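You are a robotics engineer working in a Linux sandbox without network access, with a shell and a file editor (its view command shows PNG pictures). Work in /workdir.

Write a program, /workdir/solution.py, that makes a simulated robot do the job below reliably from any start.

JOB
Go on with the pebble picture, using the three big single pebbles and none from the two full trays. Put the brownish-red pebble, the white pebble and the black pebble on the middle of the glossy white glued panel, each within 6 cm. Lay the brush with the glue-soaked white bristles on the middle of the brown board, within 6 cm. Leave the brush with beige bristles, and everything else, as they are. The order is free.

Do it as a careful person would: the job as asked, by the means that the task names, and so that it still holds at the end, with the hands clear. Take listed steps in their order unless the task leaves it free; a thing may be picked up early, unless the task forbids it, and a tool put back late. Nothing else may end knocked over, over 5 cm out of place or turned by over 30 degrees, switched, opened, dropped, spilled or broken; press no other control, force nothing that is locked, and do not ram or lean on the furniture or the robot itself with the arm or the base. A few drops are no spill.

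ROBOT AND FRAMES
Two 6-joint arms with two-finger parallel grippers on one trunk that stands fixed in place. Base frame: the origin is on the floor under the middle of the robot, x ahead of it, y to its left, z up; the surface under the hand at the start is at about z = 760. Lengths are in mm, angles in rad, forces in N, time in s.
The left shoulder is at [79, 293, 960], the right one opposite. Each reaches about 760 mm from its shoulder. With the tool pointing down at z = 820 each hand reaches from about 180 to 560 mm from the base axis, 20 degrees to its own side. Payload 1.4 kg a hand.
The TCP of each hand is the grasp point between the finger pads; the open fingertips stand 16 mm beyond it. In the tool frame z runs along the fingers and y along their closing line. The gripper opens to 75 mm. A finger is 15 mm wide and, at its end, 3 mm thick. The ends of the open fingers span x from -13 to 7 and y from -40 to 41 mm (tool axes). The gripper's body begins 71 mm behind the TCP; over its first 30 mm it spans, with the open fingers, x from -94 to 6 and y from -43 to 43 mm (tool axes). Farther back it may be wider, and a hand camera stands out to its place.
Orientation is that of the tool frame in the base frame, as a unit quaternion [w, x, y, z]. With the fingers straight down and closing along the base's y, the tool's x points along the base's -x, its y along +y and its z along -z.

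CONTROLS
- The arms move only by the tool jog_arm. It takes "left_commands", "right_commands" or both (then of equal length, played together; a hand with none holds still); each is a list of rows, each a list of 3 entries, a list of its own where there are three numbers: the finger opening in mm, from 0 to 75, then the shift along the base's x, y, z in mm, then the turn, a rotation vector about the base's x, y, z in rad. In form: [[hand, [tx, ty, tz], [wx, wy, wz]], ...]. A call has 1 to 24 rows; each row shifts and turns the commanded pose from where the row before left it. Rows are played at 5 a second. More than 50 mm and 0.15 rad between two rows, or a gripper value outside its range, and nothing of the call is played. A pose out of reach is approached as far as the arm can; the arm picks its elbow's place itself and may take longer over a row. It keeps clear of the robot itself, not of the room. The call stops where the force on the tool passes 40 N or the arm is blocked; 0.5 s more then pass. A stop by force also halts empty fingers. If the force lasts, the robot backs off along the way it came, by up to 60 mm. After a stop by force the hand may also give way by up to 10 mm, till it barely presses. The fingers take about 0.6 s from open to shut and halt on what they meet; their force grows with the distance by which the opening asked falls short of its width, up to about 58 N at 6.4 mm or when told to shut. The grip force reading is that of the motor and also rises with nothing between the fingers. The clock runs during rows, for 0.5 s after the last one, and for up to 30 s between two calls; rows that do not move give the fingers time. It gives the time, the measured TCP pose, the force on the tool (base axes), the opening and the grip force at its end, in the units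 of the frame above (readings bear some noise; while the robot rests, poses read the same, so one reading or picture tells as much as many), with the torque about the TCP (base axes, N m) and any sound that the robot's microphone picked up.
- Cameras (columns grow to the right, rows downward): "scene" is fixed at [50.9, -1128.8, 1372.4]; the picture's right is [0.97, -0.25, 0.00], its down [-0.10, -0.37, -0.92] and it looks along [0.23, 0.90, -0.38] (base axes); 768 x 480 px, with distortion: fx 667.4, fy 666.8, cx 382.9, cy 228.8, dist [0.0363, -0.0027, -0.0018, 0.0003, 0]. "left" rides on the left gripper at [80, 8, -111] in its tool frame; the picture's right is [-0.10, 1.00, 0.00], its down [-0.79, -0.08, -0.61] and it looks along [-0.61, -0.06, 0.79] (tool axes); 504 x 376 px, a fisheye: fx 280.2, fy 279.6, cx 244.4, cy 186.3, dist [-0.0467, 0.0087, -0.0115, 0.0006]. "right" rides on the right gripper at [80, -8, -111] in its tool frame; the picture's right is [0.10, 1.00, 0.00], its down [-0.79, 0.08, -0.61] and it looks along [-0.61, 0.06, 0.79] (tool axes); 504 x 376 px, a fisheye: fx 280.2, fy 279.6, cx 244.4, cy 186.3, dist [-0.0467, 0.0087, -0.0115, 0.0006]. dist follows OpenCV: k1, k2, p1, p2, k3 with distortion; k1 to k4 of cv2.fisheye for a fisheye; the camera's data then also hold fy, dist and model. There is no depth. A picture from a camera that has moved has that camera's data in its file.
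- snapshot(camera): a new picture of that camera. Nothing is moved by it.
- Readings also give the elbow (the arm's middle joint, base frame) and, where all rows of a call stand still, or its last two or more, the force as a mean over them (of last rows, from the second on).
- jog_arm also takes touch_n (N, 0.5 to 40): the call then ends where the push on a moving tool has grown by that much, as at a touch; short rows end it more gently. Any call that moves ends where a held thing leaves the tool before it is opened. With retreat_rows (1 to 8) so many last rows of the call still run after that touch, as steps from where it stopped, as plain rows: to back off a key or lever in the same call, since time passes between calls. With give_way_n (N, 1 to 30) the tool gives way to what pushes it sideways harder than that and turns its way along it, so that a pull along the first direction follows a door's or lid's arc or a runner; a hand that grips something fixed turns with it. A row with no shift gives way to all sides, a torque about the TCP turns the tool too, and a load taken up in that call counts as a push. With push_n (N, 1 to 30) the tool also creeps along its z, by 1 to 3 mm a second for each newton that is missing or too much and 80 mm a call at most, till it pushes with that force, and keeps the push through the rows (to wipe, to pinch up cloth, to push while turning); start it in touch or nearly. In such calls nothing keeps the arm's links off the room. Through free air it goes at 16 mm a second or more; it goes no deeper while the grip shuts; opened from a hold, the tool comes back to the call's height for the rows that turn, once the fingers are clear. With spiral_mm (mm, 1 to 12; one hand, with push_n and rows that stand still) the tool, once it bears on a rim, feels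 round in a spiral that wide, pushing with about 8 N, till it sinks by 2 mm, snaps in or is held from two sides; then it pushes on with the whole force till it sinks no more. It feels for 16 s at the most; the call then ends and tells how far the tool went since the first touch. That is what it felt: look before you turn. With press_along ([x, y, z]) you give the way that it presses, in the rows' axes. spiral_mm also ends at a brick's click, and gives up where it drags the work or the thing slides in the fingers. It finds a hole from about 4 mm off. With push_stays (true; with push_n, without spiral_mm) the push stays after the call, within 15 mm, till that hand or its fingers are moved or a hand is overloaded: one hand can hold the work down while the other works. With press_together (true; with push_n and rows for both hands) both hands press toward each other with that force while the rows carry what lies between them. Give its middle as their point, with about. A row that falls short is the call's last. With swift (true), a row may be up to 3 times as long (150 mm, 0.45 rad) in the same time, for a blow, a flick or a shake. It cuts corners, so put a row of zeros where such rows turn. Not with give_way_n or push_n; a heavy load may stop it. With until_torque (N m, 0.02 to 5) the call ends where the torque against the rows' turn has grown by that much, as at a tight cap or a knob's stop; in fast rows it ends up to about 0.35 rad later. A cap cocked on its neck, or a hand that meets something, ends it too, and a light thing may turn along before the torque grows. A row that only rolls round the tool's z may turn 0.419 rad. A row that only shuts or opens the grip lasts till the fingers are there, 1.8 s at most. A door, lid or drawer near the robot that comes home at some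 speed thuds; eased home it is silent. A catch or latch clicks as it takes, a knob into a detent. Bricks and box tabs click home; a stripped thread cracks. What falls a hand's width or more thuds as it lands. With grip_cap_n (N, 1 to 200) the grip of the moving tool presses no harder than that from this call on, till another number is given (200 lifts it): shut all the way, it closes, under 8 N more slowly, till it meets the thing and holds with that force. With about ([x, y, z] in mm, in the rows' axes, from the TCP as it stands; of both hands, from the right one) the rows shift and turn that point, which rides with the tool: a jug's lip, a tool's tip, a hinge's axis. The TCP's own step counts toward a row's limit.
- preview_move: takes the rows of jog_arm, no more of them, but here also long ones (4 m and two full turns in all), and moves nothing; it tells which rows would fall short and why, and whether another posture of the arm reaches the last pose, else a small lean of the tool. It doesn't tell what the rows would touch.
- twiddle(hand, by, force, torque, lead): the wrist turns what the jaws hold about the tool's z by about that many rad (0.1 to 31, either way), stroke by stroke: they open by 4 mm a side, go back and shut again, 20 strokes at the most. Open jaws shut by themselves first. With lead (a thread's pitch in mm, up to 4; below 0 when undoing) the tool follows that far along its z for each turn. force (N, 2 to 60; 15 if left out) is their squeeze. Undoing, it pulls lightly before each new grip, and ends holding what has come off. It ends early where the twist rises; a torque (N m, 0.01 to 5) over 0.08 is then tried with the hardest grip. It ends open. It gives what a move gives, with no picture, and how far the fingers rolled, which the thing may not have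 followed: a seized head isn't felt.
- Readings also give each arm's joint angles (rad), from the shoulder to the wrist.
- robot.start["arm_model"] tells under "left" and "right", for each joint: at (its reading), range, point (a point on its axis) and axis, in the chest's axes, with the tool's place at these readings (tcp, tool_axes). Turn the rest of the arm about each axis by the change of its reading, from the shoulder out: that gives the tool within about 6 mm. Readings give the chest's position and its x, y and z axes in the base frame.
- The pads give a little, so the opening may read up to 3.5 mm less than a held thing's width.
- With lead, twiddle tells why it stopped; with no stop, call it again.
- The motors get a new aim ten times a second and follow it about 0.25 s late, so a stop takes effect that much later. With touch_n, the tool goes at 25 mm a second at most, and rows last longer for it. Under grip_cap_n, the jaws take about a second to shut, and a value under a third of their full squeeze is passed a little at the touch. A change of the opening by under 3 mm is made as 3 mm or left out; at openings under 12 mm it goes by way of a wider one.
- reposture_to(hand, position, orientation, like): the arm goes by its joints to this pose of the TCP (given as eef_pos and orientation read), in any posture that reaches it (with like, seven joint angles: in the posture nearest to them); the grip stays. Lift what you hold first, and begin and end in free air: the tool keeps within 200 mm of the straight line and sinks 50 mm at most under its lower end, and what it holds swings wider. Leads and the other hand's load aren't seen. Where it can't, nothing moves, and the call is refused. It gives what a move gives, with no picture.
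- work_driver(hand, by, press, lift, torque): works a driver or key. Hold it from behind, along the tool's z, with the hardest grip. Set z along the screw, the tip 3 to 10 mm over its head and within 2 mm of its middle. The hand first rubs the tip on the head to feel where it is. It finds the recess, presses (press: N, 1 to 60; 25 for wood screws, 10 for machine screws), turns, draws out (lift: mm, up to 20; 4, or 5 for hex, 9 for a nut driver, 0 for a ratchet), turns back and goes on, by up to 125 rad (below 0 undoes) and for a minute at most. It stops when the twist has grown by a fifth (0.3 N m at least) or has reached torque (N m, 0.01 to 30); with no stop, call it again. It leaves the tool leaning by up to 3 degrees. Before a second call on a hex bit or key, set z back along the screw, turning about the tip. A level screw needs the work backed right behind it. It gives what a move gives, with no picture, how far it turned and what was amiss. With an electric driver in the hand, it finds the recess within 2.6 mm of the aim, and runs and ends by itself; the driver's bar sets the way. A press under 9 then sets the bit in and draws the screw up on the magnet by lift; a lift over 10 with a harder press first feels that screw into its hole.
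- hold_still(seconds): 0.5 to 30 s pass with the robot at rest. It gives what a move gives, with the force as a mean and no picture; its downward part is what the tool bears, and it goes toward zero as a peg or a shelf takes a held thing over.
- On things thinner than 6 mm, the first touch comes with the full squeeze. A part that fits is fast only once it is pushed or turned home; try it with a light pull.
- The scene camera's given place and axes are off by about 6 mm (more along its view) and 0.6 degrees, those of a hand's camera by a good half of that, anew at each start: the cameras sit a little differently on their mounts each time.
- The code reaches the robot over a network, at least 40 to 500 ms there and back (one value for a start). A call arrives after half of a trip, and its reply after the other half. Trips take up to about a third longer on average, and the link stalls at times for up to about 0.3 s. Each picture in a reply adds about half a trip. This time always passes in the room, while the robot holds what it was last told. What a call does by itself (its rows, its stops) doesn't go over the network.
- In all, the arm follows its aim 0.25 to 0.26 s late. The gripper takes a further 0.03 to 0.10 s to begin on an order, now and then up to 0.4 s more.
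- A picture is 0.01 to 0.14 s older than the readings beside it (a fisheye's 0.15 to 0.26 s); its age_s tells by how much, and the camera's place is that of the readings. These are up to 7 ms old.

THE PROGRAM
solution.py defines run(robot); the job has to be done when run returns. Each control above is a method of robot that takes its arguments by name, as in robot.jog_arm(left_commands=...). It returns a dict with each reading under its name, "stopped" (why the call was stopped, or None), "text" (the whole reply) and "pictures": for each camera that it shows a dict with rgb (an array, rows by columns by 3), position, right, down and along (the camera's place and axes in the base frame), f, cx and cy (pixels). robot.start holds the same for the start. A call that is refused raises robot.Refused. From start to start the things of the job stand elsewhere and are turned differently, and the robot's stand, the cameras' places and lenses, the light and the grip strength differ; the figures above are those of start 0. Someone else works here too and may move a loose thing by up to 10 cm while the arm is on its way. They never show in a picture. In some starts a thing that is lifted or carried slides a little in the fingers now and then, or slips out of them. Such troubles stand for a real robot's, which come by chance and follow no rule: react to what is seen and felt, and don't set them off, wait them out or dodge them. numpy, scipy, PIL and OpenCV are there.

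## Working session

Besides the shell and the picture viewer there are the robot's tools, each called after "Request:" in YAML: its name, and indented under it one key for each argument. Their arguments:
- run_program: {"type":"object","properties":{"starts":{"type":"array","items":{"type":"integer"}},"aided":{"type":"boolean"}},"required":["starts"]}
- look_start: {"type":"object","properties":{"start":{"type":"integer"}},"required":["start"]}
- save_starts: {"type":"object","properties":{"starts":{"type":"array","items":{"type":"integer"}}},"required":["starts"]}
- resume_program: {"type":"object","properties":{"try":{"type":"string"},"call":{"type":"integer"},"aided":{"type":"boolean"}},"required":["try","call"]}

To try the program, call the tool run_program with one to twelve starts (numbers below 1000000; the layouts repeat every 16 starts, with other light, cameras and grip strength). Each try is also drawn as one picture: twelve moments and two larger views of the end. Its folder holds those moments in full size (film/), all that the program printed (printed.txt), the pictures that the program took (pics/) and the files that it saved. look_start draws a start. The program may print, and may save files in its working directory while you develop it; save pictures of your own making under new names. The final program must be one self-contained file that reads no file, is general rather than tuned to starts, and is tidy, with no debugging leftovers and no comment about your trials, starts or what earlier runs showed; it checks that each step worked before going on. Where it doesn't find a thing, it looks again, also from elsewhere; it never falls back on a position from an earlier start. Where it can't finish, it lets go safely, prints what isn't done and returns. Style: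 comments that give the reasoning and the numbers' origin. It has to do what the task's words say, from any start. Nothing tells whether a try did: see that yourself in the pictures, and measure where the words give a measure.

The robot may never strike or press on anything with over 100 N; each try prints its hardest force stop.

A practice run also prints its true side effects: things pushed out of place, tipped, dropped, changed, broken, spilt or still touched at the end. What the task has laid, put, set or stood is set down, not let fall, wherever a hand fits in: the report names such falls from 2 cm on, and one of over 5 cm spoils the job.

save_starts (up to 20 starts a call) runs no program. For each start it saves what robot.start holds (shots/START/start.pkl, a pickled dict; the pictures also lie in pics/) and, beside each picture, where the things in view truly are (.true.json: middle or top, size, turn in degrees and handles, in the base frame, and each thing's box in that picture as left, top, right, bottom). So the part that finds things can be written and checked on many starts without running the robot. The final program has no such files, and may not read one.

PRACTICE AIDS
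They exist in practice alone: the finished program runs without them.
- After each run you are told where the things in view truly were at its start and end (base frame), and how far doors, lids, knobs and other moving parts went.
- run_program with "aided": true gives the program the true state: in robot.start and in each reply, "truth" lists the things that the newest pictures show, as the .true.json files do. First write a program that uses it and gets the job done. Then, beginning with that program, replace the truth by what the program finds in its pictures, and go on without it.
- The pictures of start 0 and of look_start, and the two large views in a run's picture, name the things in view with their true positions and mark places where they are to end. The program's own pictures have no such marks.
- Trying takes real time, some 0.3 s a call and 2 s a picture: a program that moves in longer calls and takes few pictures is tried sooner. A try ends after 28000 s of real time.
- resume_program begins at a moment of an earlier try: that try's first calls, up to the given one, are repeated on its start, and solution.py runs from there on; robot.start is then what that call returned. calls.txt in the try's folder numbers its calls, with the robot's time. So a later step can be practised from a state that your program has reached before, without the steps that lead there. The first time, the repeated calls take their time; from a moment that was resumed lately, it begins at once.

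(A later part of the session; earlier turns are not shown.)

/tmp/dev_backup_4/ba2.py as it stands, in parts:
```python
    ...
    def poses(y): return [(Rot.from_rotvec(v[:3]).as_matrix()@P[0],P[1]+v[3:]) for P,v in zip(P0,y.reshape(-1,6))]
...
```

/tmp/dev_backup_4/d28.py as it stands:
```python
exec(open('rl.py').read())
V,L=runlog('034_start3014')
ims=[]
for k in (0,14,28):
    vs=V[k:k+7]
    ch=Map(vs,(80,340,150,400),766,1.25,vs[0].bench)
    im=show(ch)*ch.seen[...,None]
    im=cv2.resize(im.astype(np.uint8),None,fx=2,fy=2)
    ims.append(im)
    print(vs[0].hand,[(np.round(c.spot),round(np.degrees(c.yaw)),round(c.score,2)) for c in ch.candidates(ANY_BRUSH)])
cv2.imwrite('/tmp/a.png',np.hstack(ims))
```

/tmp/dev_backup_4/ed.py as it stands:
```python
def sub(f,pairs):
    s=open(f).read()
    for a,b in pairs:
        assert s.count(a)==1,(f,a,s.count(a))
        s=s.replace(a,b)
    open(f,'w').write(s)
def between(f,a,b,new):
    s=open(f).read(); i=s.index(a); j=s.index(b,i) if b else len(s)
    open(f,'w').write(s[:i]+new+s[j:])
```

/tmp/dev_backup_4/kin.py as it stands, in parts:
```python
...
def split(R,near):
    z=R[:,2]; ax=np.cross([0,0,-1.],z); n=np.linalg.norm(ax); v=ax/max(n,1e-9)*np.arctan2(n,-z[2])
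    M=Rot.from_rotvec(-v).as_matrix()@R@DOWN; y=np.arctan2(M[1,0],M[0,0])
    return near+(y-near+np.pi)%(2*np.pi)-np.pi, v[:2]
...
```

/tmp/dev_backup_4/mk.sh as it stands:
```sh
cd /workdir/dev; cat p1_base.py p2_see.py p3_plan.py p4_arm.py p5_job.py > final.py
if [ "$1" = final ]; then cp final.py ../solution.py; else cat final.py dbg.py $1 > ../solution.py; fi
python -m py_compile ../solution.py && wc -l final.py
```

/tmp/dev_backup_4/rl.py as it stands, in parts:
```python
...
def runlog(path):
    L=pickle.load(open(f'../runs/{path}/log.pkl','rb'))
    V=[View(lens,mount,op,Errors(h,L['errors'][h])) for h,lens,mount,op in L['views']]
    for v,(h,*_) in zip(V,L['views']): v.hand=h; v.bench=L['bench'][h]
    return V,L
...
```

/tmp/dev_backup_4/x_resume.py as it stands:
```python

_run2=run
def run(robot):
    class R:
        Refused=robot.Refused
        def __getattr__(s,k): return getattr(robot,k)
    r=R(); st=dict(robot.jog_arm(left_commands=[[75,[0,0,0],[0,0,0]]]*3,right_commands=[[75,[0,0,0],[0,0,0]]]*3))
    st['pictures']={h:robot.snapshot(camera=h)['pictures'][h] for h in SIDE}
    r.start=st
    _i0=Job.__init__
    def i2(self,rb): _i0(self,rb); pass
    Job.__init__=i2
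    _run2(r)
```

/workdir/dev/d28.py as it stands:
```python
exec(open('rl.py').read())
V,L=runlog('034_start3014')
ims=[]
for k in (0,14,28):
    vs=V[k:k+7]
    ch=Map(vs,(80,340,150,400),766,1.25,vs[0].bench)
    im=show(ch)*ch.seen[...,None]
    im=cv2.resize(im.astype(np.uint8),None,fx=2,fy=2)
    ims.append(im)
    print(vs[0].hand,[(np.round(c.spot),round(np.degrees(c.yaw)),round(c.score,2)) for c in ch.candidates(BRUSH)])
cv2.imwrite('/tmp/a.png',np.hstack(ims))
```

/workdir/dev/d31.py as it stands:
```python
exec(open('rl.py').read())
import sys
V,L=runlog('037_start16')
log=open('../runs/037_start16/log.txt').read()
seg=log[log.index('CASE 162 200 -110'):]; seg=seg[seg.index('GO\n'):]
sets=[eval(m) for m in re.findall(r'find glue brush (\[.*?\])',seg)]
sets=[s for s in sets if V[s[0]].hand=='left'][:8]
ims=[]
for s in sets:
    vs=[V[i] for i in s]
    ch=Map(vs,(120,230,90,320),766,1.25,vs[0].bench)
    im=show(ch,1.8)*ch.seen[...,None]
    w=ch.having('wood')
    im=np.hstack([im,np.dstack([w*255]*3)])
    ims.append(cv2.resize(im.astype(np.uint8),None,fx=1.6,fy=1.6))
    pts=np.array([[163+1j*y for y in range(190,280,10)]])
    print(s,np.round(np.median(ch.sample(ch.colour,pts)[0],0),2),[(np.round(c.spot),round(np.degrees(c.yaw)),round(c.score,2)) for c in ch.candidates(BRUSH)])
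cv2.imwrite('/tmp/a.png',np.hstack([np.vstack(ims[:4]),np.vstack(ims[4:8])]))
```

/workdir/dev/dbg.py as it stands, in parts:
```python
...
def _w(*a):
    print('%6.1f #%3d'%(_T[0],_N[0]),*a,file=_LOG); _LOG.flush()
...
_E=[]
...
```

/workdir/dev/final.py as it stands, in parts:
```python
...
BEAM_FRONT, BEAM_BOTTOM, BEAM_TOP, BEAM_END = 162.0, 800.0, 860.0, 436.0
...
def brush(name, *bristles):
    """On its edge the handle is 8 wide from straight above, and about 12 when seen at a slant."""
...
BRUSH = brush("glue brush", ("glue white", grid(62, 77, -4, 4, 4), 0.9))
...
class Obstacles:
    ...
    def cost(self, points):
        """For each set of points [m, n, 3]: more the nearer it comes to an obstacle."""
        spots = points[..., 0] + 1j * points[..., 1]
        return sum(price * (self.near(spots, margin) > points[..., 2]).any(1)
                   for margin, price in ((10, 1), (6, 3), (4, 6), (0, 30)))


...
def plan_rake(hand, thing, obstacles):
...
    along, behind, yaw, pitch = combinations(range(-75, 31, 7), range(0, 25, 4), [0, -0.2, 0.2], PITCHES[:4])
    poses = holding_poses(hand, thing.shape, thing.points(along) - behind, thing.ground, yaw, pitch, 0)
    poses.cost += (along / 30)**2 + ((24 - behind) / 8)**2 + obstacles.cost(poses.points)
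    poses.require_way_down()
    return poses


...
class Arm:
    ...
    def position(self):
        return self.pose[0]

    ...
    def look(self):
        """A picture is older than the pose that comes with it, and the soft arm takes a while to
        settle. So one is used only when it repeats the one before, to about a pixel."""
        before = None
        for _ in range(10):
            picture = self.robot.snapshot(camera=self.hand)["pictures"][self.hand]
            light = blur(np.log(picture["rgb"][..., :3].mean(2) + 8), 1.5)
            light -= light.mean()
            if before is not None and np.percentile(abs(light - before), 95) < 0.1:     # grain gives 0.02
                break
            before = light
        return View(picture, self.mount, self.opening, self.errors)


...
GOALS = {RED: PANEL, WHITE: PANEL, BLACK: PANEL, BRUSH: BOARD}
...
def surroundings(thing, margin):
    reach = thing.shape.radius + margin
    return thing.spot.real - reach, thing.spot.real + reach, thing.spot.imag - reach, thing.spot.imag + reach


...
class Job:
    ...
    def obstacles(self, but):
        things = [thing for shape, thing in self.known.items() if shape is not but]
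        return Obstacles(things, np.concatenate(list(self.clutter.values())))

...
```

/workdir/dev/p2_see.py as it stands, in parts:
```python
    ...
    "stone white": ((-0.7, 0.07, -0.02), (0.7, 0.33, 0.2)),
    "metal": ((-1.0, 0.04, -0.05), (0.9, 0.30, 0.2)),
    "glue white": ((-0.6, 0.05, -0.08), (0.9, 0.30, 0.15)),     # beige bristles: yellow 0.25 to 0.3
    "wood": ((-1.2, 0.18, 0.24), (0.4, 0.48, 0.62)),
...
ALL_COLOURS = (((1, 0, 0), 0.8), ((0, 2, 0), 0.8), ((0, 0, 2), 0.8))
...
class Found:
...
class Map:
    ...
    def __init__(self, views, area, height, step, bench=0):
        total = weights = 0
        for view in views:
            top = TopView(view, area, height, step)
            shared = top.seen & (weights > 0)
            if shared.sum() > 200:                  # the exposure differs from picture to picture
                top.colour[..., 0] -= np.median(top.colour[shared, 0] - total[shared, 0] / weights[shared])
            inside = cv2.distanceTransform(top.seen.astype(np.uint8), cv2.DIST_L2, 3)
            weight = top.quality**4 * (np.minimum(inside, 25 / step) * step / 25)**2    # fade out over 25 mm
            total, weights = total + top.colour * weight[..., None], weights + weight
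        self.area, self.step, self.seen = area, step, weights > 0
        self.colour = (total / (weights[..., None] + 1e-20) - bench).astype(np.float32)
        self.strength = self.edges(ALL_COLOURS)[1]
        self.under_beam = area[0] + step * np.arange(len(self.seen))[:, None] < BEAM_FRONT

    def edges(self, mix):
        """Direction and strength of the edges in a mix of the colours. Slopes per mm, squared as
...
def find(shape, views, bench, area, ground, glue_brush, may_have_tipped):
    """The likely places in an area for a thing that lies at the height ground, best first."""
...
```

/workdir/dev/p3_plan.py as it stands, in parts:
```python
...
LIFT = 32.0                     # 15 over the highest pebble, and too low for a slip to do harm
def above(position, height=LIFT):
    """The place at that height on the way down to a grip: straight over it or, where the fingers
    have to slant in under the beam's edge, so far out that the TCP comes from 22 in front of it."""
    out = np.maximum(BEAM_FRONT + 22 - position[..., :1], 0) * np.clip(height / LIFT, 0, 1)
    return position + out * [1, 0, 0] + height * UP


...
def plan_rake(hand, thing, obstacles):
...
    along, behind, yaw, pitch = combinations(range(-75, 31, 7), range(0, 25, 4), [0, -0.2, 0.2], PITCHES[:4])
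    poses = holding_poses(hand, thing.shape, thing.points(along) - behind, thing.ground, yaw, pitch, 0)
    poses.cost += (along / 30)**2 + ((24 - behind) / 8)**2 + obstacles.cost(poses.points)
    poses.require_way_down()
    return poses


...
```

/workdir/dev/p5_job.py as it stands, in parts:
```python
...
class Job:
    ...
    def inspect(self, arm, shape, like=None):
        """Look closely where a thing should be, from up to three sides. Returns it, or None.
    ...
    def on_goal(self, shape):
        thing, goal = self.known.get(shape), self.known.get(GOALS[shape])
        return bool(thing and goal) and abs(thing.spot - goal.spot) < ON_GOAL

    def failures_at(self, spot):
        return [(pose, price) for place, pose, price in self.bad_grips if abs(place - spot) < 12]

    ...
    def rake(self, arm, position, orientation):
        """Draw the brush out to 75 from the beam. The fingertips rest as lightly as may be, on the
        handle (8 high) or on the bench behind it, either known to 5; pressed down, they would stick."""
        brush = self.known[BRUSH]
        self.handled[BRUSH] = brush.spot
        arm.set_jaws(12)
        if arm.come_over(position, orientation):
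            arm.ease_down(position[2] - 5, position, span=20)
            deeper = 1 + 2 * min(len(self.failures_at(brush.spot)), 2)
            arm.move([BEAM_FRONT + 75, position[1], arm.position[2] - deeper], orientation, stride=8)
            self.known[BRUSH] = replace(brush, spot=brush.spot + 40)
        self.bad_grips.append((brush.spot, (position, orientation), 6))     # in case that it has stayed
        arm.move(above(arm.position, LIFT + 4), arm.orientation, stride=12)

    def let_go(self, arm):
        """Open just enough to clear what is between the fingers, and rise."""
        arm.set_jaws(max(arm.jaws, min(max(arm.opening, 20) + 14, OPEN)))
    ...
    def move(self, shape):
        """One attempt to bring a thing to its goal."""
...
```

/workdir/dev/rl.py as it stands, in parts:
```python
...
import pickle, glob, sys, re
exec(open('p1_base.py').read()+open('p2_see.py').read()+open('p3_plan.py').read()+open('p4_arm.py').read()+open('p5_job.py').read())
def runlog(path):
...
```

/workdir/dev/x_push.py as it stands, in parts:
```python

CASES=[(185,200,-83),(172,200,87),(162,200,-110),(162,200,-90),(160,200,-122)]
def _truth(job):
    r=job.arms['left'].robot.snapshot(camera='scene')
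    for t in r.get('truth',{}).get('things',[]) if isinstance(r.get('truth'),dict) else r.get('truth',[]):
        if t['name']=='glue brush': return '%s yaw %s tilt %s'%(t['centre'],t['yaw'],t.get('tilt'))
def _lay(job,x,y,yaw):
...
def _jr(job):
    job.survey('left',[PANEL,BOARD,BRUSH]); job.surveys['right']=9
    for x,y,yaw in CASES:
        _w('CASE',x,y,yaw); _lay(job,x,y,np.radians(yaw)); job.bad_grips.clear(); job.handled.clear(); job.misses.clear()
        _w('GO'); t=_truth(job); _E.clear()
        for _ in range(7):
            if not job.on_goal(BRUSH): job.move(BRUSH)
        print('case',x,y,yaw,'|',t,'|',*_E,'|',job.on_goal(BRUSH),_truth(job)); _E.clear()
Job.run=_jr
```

```bash
cd /workdir/dev; export OMP_NUM_THREADS=1; python - <<'E'
from ed import *
sub('p2_see.py',[
("""        self.strength = self.edges(ALL_COLOURS)[1]
        self.under_beam = area[0] + step * np.arange(len(self.seen))[:, None] < BEAM_FRONT
""","""        # The beam's shade deepens towards its edge and beyond, as measured on the bare bench there.
        from_beam = area[0] + step * np.arange(len(self.seen))[:, None] - BEAM_FRONT
        self.colour[..., 0] += np.interp(from_beam, [-15, 0, 25], [0.7, 0.3, 0])
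        self.under_beam = from_beam < 0
        self.strength = self.edges(ALL_COLOURS)[1]
"""),
("""    "metal": ((-1.0, 0.04, -0.05), (0.9, 0.30, 0.2)),
""","""    "metal": ((-1.8, 0.04, -0.05), (0.9, 0.30, 0.2)),           # dark where it mirrors the robot
"""),
])
E
python d31.py; python d28.py
cat > d33.py <<'E'
exec(open('rl.py').read())
import os,sys
for d in sys.argv[1:]:
    V,L=runlog(d); log=open('../runs/%s/log.txt'%d).read(); out=[]
    for m in re.finditer(r'find (\S+ \S+) (\[.*?\]) (\S+) (\S+) => (.*)',log):
        sh={s.name:s for s in GOALS}.get(m[1])
        if not sh: continue
        vs=[V[i] for i in eval(m[2])]; w=m[5].split()
        if len(vs)>3 or (w[0]!='None' and float(w[0])>200): continue
        c=eval(m[4]); ar=surroundings(Found(sh,c,0,0),125)
        if c.real>260: continue
        r=find(sh,vs,vs[0].bench,ar,float(m[3]),None,True)
        print(d[4:],m[1][:5],m[2],m[5],'  NOW',*['(%d %d %d %.2f%s)'%(x.spot.real,x.spot.imag,np.degrees(x.yaw),x.score,'E'*x.on_edge) for x in r[:2]],flush=True)
E
python d33.py 037_start16 035_start0 028_start1010 026_start1042 | cut -c1-170
```

```text
[39] [-0.85  0.31  0.43] []
[40] [-4.58  0.09 -0.02] []
[39, 40] [-0.85  0.31  0.43] []
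[41] [-3.04  0.17  0.15] []
[39, 40, 41] [-0.85  0.31  0.43] []
[42, 43, 44, 45, 46, 47, 48] [-0.78  0.31  0.47] [(np.complex128(163+207j), 269, 0.81), (np.complex128(162+190j), 269, 0.35), (np.complex128(163+241j), 92, 0.24), (np.complex128(160+260j), 271, 0.13)]
[56, 57, 58, 59, 60, 61, 62] [-0.72  0.31  0.44] [(np.complex128(162+207j), 268, 0.83), (np.complex128(162+190j), 269, 0.39), (np.complex128(162+245j), 92, 0.22), (np.complex128(160+260j), 271, 0.09)]
[70, 71, 72, 73, 74, 75, 76] [-0.82  0.31  0.45] [(np.complex128(163+207j), 269, 0.83), (np.complex128(164+190j), 269, 0.31), (np.complex128(163+245j), 92, 0.24), (np.complex128(162+260j), 271, 0.01)]
left [(np.complex128(193+269j), 161, 0.84), (np.complex128(175+275j), 160, 0.73), (np.complex128(215+260j), 165, 0.0)]
left [(np.complex128(195+269j), 161, 0.84), (np.complex128(175+275j), 160, 0.72), (np.complex128(211+260j), 165, 0.05)]
left [(np.complex128(193+267j), 162, 0.81), (np.complex128(175+272j), 161, 0.69), (np.complex128(208+260j), 165, 0.23)]
start16 glue  [10] 189.8 207.3 yaw 266  score 0.06   NOW (188 207 272 0.45E) (189 204 267 0.08E)
start16 glue  [11] 188.9 205.6 yaw 266  score 0.93   NOW (188 205 266 0.93) (189 206 267 0.74E)
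start16 glue  [12] 187.0 204.5 yaw 266  score 0.94   NOW (187 204 266 0.94) (188 204 268 0.71E)
start16 glue  [22] 173.4 195.2 yaw 93  score 0.83   NOW (173 195 94 0.84) (175 195 90 0.67E)
start16 glue  [23] 174.0 195.4 yaw 93  score 0.77   NOW (174 195 94 0.86) (176 195 90 0.71E)
start16 glue  [25] 176.7 194.7 yaw 91 EDGE score 0.71   NOW (174 195 94 0.90) (176 194 91 0.68E)
start16 glue  [26] 177.3 194.1 yaw 90 EDGE score 0.63   NOW (175 195 93 0.94) (175 194 93 0.74E)
start16 glue  [27] 176.5 191.1 yaw 91 EDGE score 0.32   NOW (175 191 93 0.94) (175 190 93 0.70E)
start16 glue  [26, 27] 176.5 189.5 yaw 92 EDGE score 0.54   NOW (175 193 93 0.94) (175 190 93 0.71E)
start16 glue  [28] 177.3 195.7 yaw 94  score 0.85   NOW (177 195 94 0.89) (175 194 96 0.72E)
start16 glue  [30] 186.7 193.8 yaw 95  score 0.90   NOW (186 193 95 0.90) (188 193 92 0.69E)
start16 glue  [31] 186.8 194.0 yaw 95  score 0.91   NOW (186 194 95 0.91) (188 193 92 0.66E)
start16 glue  [39] None   NOW
start16 glue  [40] None   NOW
start16 glue  [39, 40] None   NOW
start16 glue  [41] None   NOW
start16 glue  [39, 40, 41] None   NOW
start0 glue  [23] 189.3 255.6 yaw 251  score 0.82   NOW (189 255 251 0.94) (190 254 253 0.76E)
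start0 glue  [25] 189.5 255.4 yaw 251  score 0.74   NOW (189 255 251 0.94) (190 254 253 0.75E)
start0 glue  [26] 189.7 255.1 yaw 251  score 0.88   NOW (189 256 251 0.87) (190 255 252 0.76E)
start0 glue  [33] 186.4 242.7 yaw 170  score 0.85   NOW (186 242 170 0.86) (167 245 170 0.74)
start0 glue  [35] 186.2 242.4 yaw 170  score 0.86   NOW (186 242 170 0.86) (167 245 170 0.73)
start0 glue  [36] 184.7 240.5 yaw 169  score 0.71   NOW (184 240 169 0.71) (204 236 170 0.45)
start0 glue  [45] 175.2 241.8 yaw 349  score 0.86   NOW (175 241 349 0.87)
start0 glue  [47] 176.2 241.2 yaw 349  score 0.89   NOW (176 240 349 0.90) (154 246 166 0.42)
start0 glue  [48] None   NOW
start0 glue  [50] 176.4 240.5 yaw 349  score 0.88   NOW (176 241 349 0.88) (153 246 166 0.44)
start0 glue  [51] None   NOW
start0 glue  [58] 175.2 246.8 yaw 244  score 0.59   NOW (175 246 244 0.59) (182 264 244 0.18)
start0 glue  [59] 174.8 248.9 yaw 245  score 0.81   NOW (174 248 245 0.81) (168 232 246 0.66)
start0 glue  [60] 175.8 250.4 yaw 244  score 0.85   NOW (175 250 244 0.88) (169 236 245 0.79)
start0 glue  [62] 174.4 247.2 yaw 244  score 0.71   NOW (175 247 244 0.73) (167 229 246 0.65)
start0 glue  [63] 175.4 248.6 yaw 244  score 0.83   NOW (175 249 244 0.94) (168 234 244 0.74)
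start0 glue  [66] 199.6 245.7 yaw 242  score 0.95   NOW (199 246 242 0.95) (198 246 241 0.66E)
start1010 black [15] 161.6 -155.1 yaw -6  score 0.80   NOW (162 -155 -6 0.85)
start1010 black [16] 166.1 -156.0 yaw 90  score 0.27   NOW
start1010 black [18] 161.9 -155.6 yaw 0  score 0.77   NOW (162 -155 -3 0.82)
start1042 black [23] 178.2 -145.5 yaw 62  score 0.82   NOW (178 -145 58 0.87) (177 -146 58 0.60E)
start1042 black [24] None   NOW
start1042 black [26] 178.2 -145.6 yaw 62  score 0.83   NOW (178 -145 62 0.86) (177 -146 58 0.67E)
start1042 black [27] 177.7 -146.5 yaw 51  score 0.75   NOW (178 -146 58 0.78) (178 -149 55 0.65E)
```

```bash
cd /workdir/dev; python - <<'E'
from ed import *
sub('p5_job.py',[
("""            deeper = 1 + 2 * min(len(self.failures_at(brush.spot)), 2)
            arm.move([BEAM_FRONT + 75, position[1], arm.position[2] - deeper], orientation, stride=8)
""","""            arm.move([BEAM_FRONT + 75, position[1], arm.position[2] - 4], orientation, stride=8)
"""),
("""        \"\"\"Draw the brush out to 75 from the beam. The fingertips rest as lightly as may be, on the
        handle (8 high) or on the bench behind it, either known to 5; pressed down, they would stick.\"\"\"
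""","""        \"\"\"Draw the brush out to 75 from the beam. The fingertips come to rest on its handle (8 high)
        or on the bench behind it, either known to 5. They trail, as leading they would jam, and are
        sent only as much lower as the arm's height wanders on the way.\"\"\"
""")])
sub('x_push.py',[("CASES=[(185,200,-83),(172,200,87),(162,200,-110),(162,200,-90),(160,200,-122)]","CASES=[(0,0,0),(175,200,87),(160,200,-122),(168,200,-90)]"),
("_w('CASE',x,y,yaw); _lay(job,x,y,np.radians(yaw));","_w('CASE',x,y,yaw); x and _lay(job,x,y,np.radians(yaw));"),
("        for _ in range(7):\n","        for _ in range(10):\n"),
("job.on_goal(BRUSH),_truth(job)); _E.clear()\n","job.on_goal(BRUSH),_truth(job)); _E.clear()\n        if not job.on_goal(BRUSH): break\n")])
E
cat x_push.py x_resume.py > x_push2.py; bash mk.sh x_push2.py; grep -n "GO$" ../runs/037_start16/log.txt; sed -n 526,534p ../runs/037_start16/calls.txt
```

```text
1389 final.py
56: 158.8 # 97 GO
178: 444.2 #295 GO
342: 796.4 #528 GO
478:1066.0 #680 GO
593:1304.7 #818 GO
526 792.2 s jog_arm
527 794.4 s jog_arm
528 796.4 s jog_arm
529 796.7 s snapshot
530 798.5 s jog_arm
531 799.5 s jog_arm
532 802.8 s jog_arm
533 803.1 s snapshot
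534 803.6 s snapshot
```

Request:
resume_program:
  try: "037_start16"
  call: 528
  aided: true

```text
start 16: the program ran to its end; ended at 1169 s after 210 calls; force stops 0; side effects: none; picture: runs/038_start16/film.png
truly, at the start (base frame, mm): large veined round pebble middle [320.0, -117.0, 768.0], turned -68.0 degrees; glued panel top [521.0, -152.0, 768.0], turned 137.0 degrees; large chipped pebble middle [227.0, 85.0, 767.0], turned -111.0 degrees; large veined round pebble middle [240.0, -167.0, 766.0], turned 148.0 degrees; glue brush middle [299.0, 225.0, 764.0], turned 142.0 degrees; brown board top [488.0, 144.0, 768.0], turned 8.0 degrees; glued panel middle [523.0, -154.0, 764.0], turned 137.0 degrees; painted board middle [489.0, 139.0, 764.0], turned 8.0 degrees; paper sheet middle [550.0, -100.0, 760.0], its own corners [[402.0, 5.0, 760.0], [401.0, -205.0, 761.0], [698.0, -205.0, 761.0], [699.0, 5.0, 760.0]], 100% lying open; small long pebble middle [400.0, -378.0, 766.0], turned -166.0 degrees; veined round pebble middle [391.0, -390.0, 767.0], turned 66.0 degrees; chipped pebble middle [406.0, -390.0, 768.0], turned 111.0 degrees; large angular pebble middle [429.0, -391.0, 771.0], turned -136.0 degrees; long pebble middle [452.0, -380.0, 767.0], turned 14.0 degrees; long pebble middle [468.0, -379.0, 766.0], turned -156.0 degrees; round pebble middle [400.0, -406.0, 769.0], turned -29.0 degrees
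truly, at the end (base frame, mm): large veined round pebble middle [320.0, -117.0, 768.0], turned -68.0 degrees; glued panel top [521.0, -152.0, 768.0], turned 137.0 degrees; large chipped pebble middle [227.0, 85.0, 767.0], turned -111.0 degrees; large veined round pebble middle [240.0, -167.0, 766.0], turned 148.0 degrees; glue brush middle [155.0, 205.0, 764.0], turned -91.0 degrees; brown board top [489.0, 144.0, 768.0], turned 8.0 degrees; painted board middle [489.0, 138.0, 764.0], turned 8.0 degrees; veined round pebble middle [391.0, -390.0, 767.0], turned 66.0 degrees; small veined round pebble middle [389.0, -414.0, 766.0], turned -67.0 degrees; round pebble middle [400.0, -406.0, 769.0], turned -29.0 degrees; speckled round pebble middle [399.0, -423.0, 767.0], turned -142.0 degrees; small long pebble middle [400.0, -378.0, 766.0], turned -166.0 degrees; small chipped pebble middle [390.0, -445.0, 766.0], turned -116.0 degrees; chipped pebble middle [406.0, -390.0, 768.0], turned 111.0 degrees; small veined round pebble middle [399.0, -437.0, 767.0], turned -80.0 degrees; speckled round pebble middle [400.0, -455.0, 767.0], turned 147.0 degrees
case 0 0 0 | [163.0, 205.0, 764.0] yaw -91.0 tilt 0 | RAKE m:glue  m:glue  RAKE m:glue  m:glue  RAKE m:glue  m:glue  m:glue  s:l m:glue  s:l m:glue  s:l m:glue  | False [155.0, 205.0, 764.0] yaw -91.0 tilt 0
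Not done: the brownish-red pebble was not seen on the middle of the glued panel.
Not done: the white pebble was not seen on the middle of the glued panel.
Not done: the black pebble was not seen on the middle of the glued panel.
Not done: the glue brush was not seen on the middle of the brown board.
 t=1162
```

```bash
cd /workdir/runs/038_start16; grep -A22 "RAKE" log.txt | grep "RAKE\|TRACE\|find glue\|stop\|TEXT\|ease_down" | cut -c1-150 | head -80; grep -A1 TRACE log.txt | grep move | cut -c1-140
```

```text
 857.8 # 29 RAKE   
 880.9 # 43     l ease_down dz 11.9 n 10 -> None [169.2 210.6 784.6] (0 -24 0) op 13.3 gf 0 lead [-3.8 -0.8 -2.7]
 880.9 # 43     TRACE 32.9/-1.0 28.9/-2.0 23.5/-1.6 17.8/-0.9 16.4/-1.5 14.3/-1.5 12.6/-1.7 11.9/-3.1 11.7/-4.8
 902.0 # 54   find glue brush [9] 760.0 (202+206j) => None
 907.0 # 57   find glue brush [10] 760.0 (202+206j) => None
 907.0 # 57   find glue brush [9, 10] 760.0 (202+206j) => None
 924.0 # 67 RAKE   
 948.2 # 82     l ease_down dz 11.8 n 11 -> None [169.8 203.3 784.4] (0 -24 0) op 12.2 gf 0 lead [-6.0 0.1 -3.0]
 948.2 # 82     TRACE 33.5/-1.7 28.2/-1.3 23.5/-1.7 19.0/-2.1 15.9/-1.0 14.5/-1.6 14.6/-3.8 13.9/-5.2 11.9/-5.2 11.3/-6.5
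 966.6 # 92   find glue brush [14] 760.0 (199+206j) => None
 993.3 #107 RAKE   
1018.1 #122     l ease_down dz 10.2 n 11 -> None [169.5 216.9 782.8] (0 -24 0) op 12.2 gf 0 lead [-4.9 -0.8 -3.6]
1018.1 #122     TRACE 36.8/-4.9 30.6/-3.7 25.9/-4.1 20.7/-3.8 15.5/-3.6 14.0/-4.1 12.2/-4.4 10.5/-4.7 9.8/-6.0 9.7/-7.9
1037.1 #132   find glue brush [19] 760.0 (198+205j) => None
 884.5 # 44     l move err [2.1 -2.1 1.1] n 1 -> True [239.1 208.4 781.6] (0 -24 -1) op 13.3 gf 0 lead [-2.2 2.1 -1.3]
 951.8 # 83     l move err [4.2 -2.9 4.1] n 1 -> True [241.2 200.6 784.5] (0 -24 0) op 12.2 gf 0 lead [-4.1 2.9 -4.3]
1021.7 #123     l move err [4.5 -1.7 3.9] n 1 -> True [241.5 215.8 782.7] (0 -23 -1) op 12.2 gf 0 lead [-4.6 1.6 -4.2]
```

```bash
cd /workdir/dev; python - <<'E'
from ed import *
sub('p3_plan.py',[("range(0, 25, 4), [0, -0.2","range(4, 25, 4), [0, -0.2")])
sub('p5_job.py',[
("""            self.known[BRUSH] = replace(brush, spot=brush.spot + 40)
        self.bad_grips.append((brush.spot, (position, orientation), 6))     # in case that it has stayed
        arm.move(above(arm.position, LIFT + 4), arm.orientation, stride=12)
""","""        arm.move(above(arm.position, LIFT + 4), arm.orientation, stride=12)
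        self.bad_grips.append((spot, (position, orientation), 6))       # counts only if it has stayed
        self.inspect(arm, BRUSH)
"""),
("""        brush = self.known[BRUSH]
        self.handled[BRUSH] = brush.spot
""","""        self.handled[BRUSH] = spot = self.known[BRUSH].spot
""")])
sub('x_push.py',[("CASES=[(0,0,0),(175,200,87),(160,200,-122),(168,200,-90)]","CASES=[(178,200,87),(160,200,-122),(170,200,-110),(168,200,-90)]")])
E
bash mk.sh x_push.py
```

```text
1388 final.py
```

Request:
run_program:
  starts: [32]
  aided: true

```text
start 32: the program ran to its end; ended at 776 s after 552 calls; force stops 0; side effects: none; picture: runs/039_start32/film.png
truly, at the start (base frame, mm): large veined round pebble middle [320.0, -117.0, 768.0], turned -68.0 degrees; glued panel top [521.0, -152.0, 768.0], turned 137.0 degrees; large chipped pebble middle [227.0, 85.0, 767.0], turned -111.0 degrees; large veined round pebble middle [240.0, -167.0, 766.0], turned 148.0 degrees; glue brush middle [299.0, 225.0, 764.0], turned 142.0 degrees; brown board top [488.0, 144.0, 768.0], turned 8.0 degrees; painted board middle [489.0, 139.0, 764.0], turned 8.0 degrees; glued panel middle [523.0, -154.0, 764.0], turned 137.0 degrees; chipped pebble middle [406.0, -390.0, 768.0], turned 111.0 degrees; large angular pebble middle [429.0, -391.0, 771.0], turned -136.0 degrees; round pebble middle [400.0, -406.0, 769.0], turned -29.0 degrees; paper sheet middle [550.0, -100.0, 760.0], its own corners [[402.0, 5.0, 760.0], [401.0, -205.0, 761.0], [698.0, -205.0, 761.0], [699.0, 5.0, 760.0]], 100% lying open; paint brush middle [385.0, 399.0, 764.0], turned 88.0 degrees; veined angular pebble middle [418.0, -414.0, 767.0], turned 40.0 degrees; speckled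 round pebble middle [399.0, -423.0, 767.0], turned -142.0 degrees; angular pebble middle [446.0, -400.0, 768.0], turned 112.0 degrees
truly, at the end (base frame, mm): large veined round pebble middle [320.0, -117.0, 768.0], turned -68.0 degrees; glued panel top [521.0, -152.0, 768.0], turned 137.0 degrees; large chipped pebble middle [227.0, 85.0, 767.0], turned -111.0 degrees; large veined round pebble middle [240.0, -167.0, 766.0], turned 148.0 degrees; glue brush middle [161.0, 209.0, 764.0], turned -94.0 degrees; brown board top [488.0, 144.0, 768.0], turned 8.0 degrees; painted board middle [489.0, 139.0, 764.0], turned 8.0 degrees; bare panel middle [515.0, 350.0, 764.0], turned -88.0 degrees; veined round pebble middle [391.0, -390.0, 767.0], turned 66.0 degrees; round pebble middle [400.0, -406.0, 769.0], turned -29.0 degrees; speckled round pebble middle [399.0, -423.0, 767.0], turned -142.0 degrees; chipped pebble middle [406.0, -390.0, 768.0], turned 111.0 degrees; speckled round pebble middle [400.0, -455.0, 767.0], turned 147.0 degrees; veined angular pebble middle [418.0, -414.0, 767.0], turned 40.0 degrees; speckled long pebble middle [412.0, -429.0, 766.0], turned 34.0 degrees; round pebble middle [395.0, -474.0, 770.0], turned 125.0 degrees
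case 178 200 87 | [186.0, 200.0, 764.0] yaw 93.0 tilt 0 | m:glue  RAKE m:glue  RAKE m:glue  m:glue  | True [490.0, 138.0, 772.0] yaw 145.0 tilt 0
case 160 200 -122 | [165.0, 209.0, 764.0] yaw -94.0 tilt 0 | unseen:glue brus m:glue  s:l RAKE m:glue  m:glue  s:l m:glue  s:l m:glue  m:glue  s:l m:glue  s:l m:glue  s:l m:glue  s:l m:glue  | False [161.0, 209.0, 764.0] yaw -94.0 tilt 0
Not done: the brownish-red pebble was not seen on the middle of the glued panel.
Not done: the white pebble was not seen on the middle of the glued panel.
Not done: the black pebble was not seen on the middle of the glued panel.
Not done: the glue brush was not seen on the middle of the brown board.
 t=771
```

```bash
cd /workdir/runs/039_start32; grep -A18 "RAKE" log.txt | grep "RAKE\|TRACE\|find glue\|stop\|TEXT\|ease_down" | cut -c1-150 | head -80
```

```text
 168.2 #123 RAKE   
 188.2 #137     l ease_down dz 15.8 n 9 -> None [175.7 195.8 788.4] (1 -24 0) op 13.0 gf 0 lead [-1.5 -0.3 -2.8]
 188.2 #137     TRACE 33.1/-1.1 28.1/-1.2 23.0/-1.1 18.7/-1.8 16.2/-1.2 15.9/-3.0 15.7/-4.8 15.4/-6.5
 203.9 #146   find glue brush [14] 760.0 (185+201j) => 199.0 199.7 yaw 94  score 0.92
 218.0 #156 RAKE   
 237.2 #170     l ease_down dz 11.4 n 11 -> None [180.3 201.7 784.0] (0 -24 0) op 13.0 gf 0 lead [-2.3 -0.3 -3.0]
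 237.2 #170     TRACE 33.1/-1.0 28.3/-1.3 22.8/-0.8 18.3/-1.3 15.5/-0.6 15.0/-2.1 13.5/-2.6 11.3/-2.3 11.2/-4.2 10.9/-5.9
 247.2 #177   find glue brush [17] 760.0 (199+199j) => 240.2 198.4 yaw 95  score 0.92
 514.1 #391 RAKE   
 535.0 #404     l ease_down dz 14.7 n 9 -> None [168.2 226.3 787.4] (0 -24 0) op 12.4 gf 0 lead [-1.7 -1.9 -3.9]
 535.0 #404     TRACE 34.1/-2.2 29.6/-2.6 24.9/-2.9 20.2/-3.2 14.9/-2.9 14.7/-4.8 14.2/-6.3 14.2/-8.2
 554.1 #414   find glue brush [38] 760.0 (162+208j) => 158.7 207.0 yaw 267  score 0.94
```

```bash
cd /workdir/dev; export OMP_NUM_THREADS=1; python - <<'E'
from ed import *
sub('p3_plan.py',[("""    poses.cost += (along / 30)**2 + ((24 - behind) / 8)**2 + obstacles.cost(poses.points)
""","""    # From 24 behind its middle on, the sloping backs of the fingers clear the handle.
    poses.cost += (along / 30)**2 + ((24 - behind) / 6)**2 + obstacles.cost(poses.points)
""")])
E
bash mk.sh final; awk 'length>118' final.py; diff /tmp/final_v3.py ../solution.py; python -m pyflakes ../solution.py 2>&1 | head
```

```text
1389 final.py
372c372
<     "metal": ((-1.0, 0.04, -0.05), (0.9, 0.30, 0.2)),
---
>     "metal": ((-1.8, 0.04, -0.05), (0.9, 0.30, 0.2)),           # dark where it mirrors the robot
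499a500,503
>         # The beam's shade deepens towards its edge and beyond, as measured on the bare bench there.
>         from_beam = area[0] + step * np.arange(len(self.seen))[:, None] - BEAM_FRONT
>         self.colour[..., 0] += np.interp(from_beam, [-15, 0, 25], [0.7, 0.3, 0])
>         self.under_beam = from_beam < 0
523,524c527
<             under_beam = self.area[0] + self.step * np.arange(len(self.seen))[:, None] < BEAM_FRONT
<             return blur((self.strength < 0.03**2) | (self.having("brown") > 0) | under_beam, 1)
---
>             return blur((self.strength < 0.03**2) | (self.having("brown") > 0) | self.under_beam, 1)
536,537c539,543
<             edges, wanted = self.sample(field, spots[:, None] + shape.outline * spin), (shape.normals * spin)**2
<             shown = np.maximum(edges[..., 2].sum(1), 0.8 * len(wanted))     # a fifth may be hidden
---
>             outline = spots[:, None] + shape.outline * spin
>             edges, wanted = self.sample(field, outline), (shape.normals * spin)**2
>             # A fifth may be hidden, and besides half of what a brush has under the beam.
>             excused = 0.5 * (outline.real < BEAM_FRONT).sum(1) if shape is BRUSH else 0
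>             shown = np.maximum(edges[..., 2].sum(1), 0.8 * len(wanted) - excused)
543a550,552
>         middle = blur(masks[0], abs(shape.corners.imag).max() / 2 / self.step)
>         if shape is BRUSH:      # an end under the beam counts as nearly right; a brush seen whole still wins
>             masks = [np.maximum(mask, np.float32(0.85) * self.under_beam) for mask in masks]
559d567
<         middle = blur(masks[0], abs(shape.corners.imag).max() / 2 / self.step)
660a669,673
>     def require_way_down(self):
>         raised = [self.points + (above(self.position, height) - self.position)[:, None]
>                   for height in (LIFT / 2, LIFT)]
>         self.cost[room_to_robot(np.concatenate(raised, 1)) < 4] = np.inf
> 
749,751c762
<     raised = [poses.points + (above(poses.position, height) - poses.position)[:, None]
<               for height in (LIFT / 2, LIFT)]
<     poses.cost[room_to_robot(np.concatenate(raised, 1)) < 4] = np.inf
---
>     poses.require_way_down()
754a766,776
> def plan_rake(hand, thing, obstacles):
>     """The ways to get hold of a brush that lies too close along the beam for the jaws to span it:
>     the fingertips come down behind its handle or, where the beam leaves no room for that, on it."""
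>     along, behind, yaw, pitch = combinations(range(-75, 31, 7), range(4, 25, 4), [0, -0.2, 0.2], PITCHES[:4])
>     poses = holding_poses(hand, thing.shape, thing.points(along) - behind, thing.ground, yaw, pitch, 0)
>     # From 24 behind its middle on, the sloping backs of the fingers clear the handle.
>     poses.cost += (along / 30)**2 + ((24 - behind) / 6)**2 + obstacles.cost(poses.points)
>     poses.require_way_down()
>     return poses
> 
> 
908a931,937
>     def come_over(self, position, orientation):
>         """Go to the place above a pose. False unless it got there, to twice the joints' friction:
>         near its own body the robot cuts moves short."""
>         return (self.travel(above(position), orientation, stride=25)
>                 and np.linalg.norm(self.position - above(position)) < 18
>                 and angles_between(self.orientation, orientation) < 0.2)
> 
947,948c976,977
<     def ease_down(self, height, over=None):
<         """Come down to a height, or to the first sign of a touch (about 1.5 N) in the last 8 mm.
---
>     def ease_down(self, height, over=None, span=8):
>         """Come down to a height, or to the first sign of a touch (about 1.5 N) in the last span.
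950c979
<         if not self.sink(height, -8, over):
---
>         if not self.sink(height, -span, over):
952c981
<             for _ in range(10):
---
>             for _ in range(span + 2):
1039,1040c1068,1069
<     release: tuple
<     detour: bool            # the release is only at a place where the other hand can take over
---
>     release: tuple          # None: the fingers don't grip there, but rake the thing away from the beam
>     detour: bool            # it only brings the thing to where a hand can take it to its goal
1181a1211,1215
> 
>         def mind_failures(poses):
>             for pose, price in self.failures_at(thing.spot):
>                 poses.cost += price * poses.likeness(*pose)
> 
1186,1187c1220
<                 for pose, price in self.failures_at(thing.spot):
<                     grips.cost += price * grips.likeness(*pose)
---
>                 mind_failures(grips)
1195,1198c1228,1235
<             best = min(plans, key=lambda plan: plan.cost)
<             if np.isfinite(best.cost):
<                 return best
<         return None
---
>             if any(np.isfinite(plan.cost) for plan in plans):
>                 break
>         # Raking costs as much as a grip that leaves the hand 5 mm to the beam, or as two failed ones.
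>         for hand in hands if shape is BRUSH and thing.spot.real < BEAM_FRONT + 50 else ():
>             mind_failures(rakes := plan_rake(hand, thing, obstacles))
>             plans.append(Plan(hand, rakes.pose(rakes.cost.argmin()), None, True, rakes.cost.min() + 12))
>         best = min(plans, key=lambda plan: plan.cost)
>         return best if np.isfinite(best.cost) else None
1205c1242
<         if arm.travel(above(position), orientation, stride=25):
---
>         if arm.come_over(position, orientation):
1219c1256,1260
<                 arm.move(above(position, LIFT + 4), orientation, stride=12)
---
>                 # A brush that reaches under the beam (40 high) is drawn out at half the height first.
>                 out = max(BEAM_FRONT + 12 - thing.points(shape.corners).real.min(), 0) * (shape is BRUSH)
>                 if out:
>                     arm.move(position + [out, 0, LIFT / 2], orientation, stride=12)
>                 arm.move(above(position + [out, 0, 0], LIFT + 4), orientation, stride=12)
1246a1288,1300
>     def rake(self, arm, position, orientation):
>         """Draw the brush out to 75 from the beam. The fingertips come to rest on its handle (8 high)
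>         or on the bench behind it, either known to 5. They trail, as leading they would jam, and are
>         sent only as much lower as the arm's height wanders on the way."""
>         self.handled[BRUSH] = spot = self.known[BRUSH].spot
>         arm.set_jaws(12)
>         if arm.come_over(position, orientation):
>             arm.ease_down(position[2] - 5, position, span=20)
>             arm.move([BEAM_FRONT + 75, position[1], arm.position[2] - 4], orientation, stride=8)
>         arm.move(above(arm.position, LIFT + 4), arm.orientation, stride=12)
>         self.bad_grips.append((spot, (position, orientation), 6))       # counts only if it has stayed
>         self.inspect(arm, BRUSH)
> 
1266c1320
<         """Set a held thing down at the release or, if the way is blocked, where it was taken.
---
>         """Set a held thing down at the release or, if the way is blocked, where it was lifted.
1267a1322
>         back = np.r_[arm.position[:2], grip[0][2]]
1271c1326
<                 self.carry(arm, shape, *grip)
---
>                 self.carry(arm, shape, back, grip[1])
1298c1353,1355
<                 if self.take(arm, shape, *plan.grip):
---
>                 if plan.release is None:
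>                     self.rake(arm, *plan.grip)
>                 elif self.take(arm, shape, *plan.grip):
python3.13: No module named pyflakes
```

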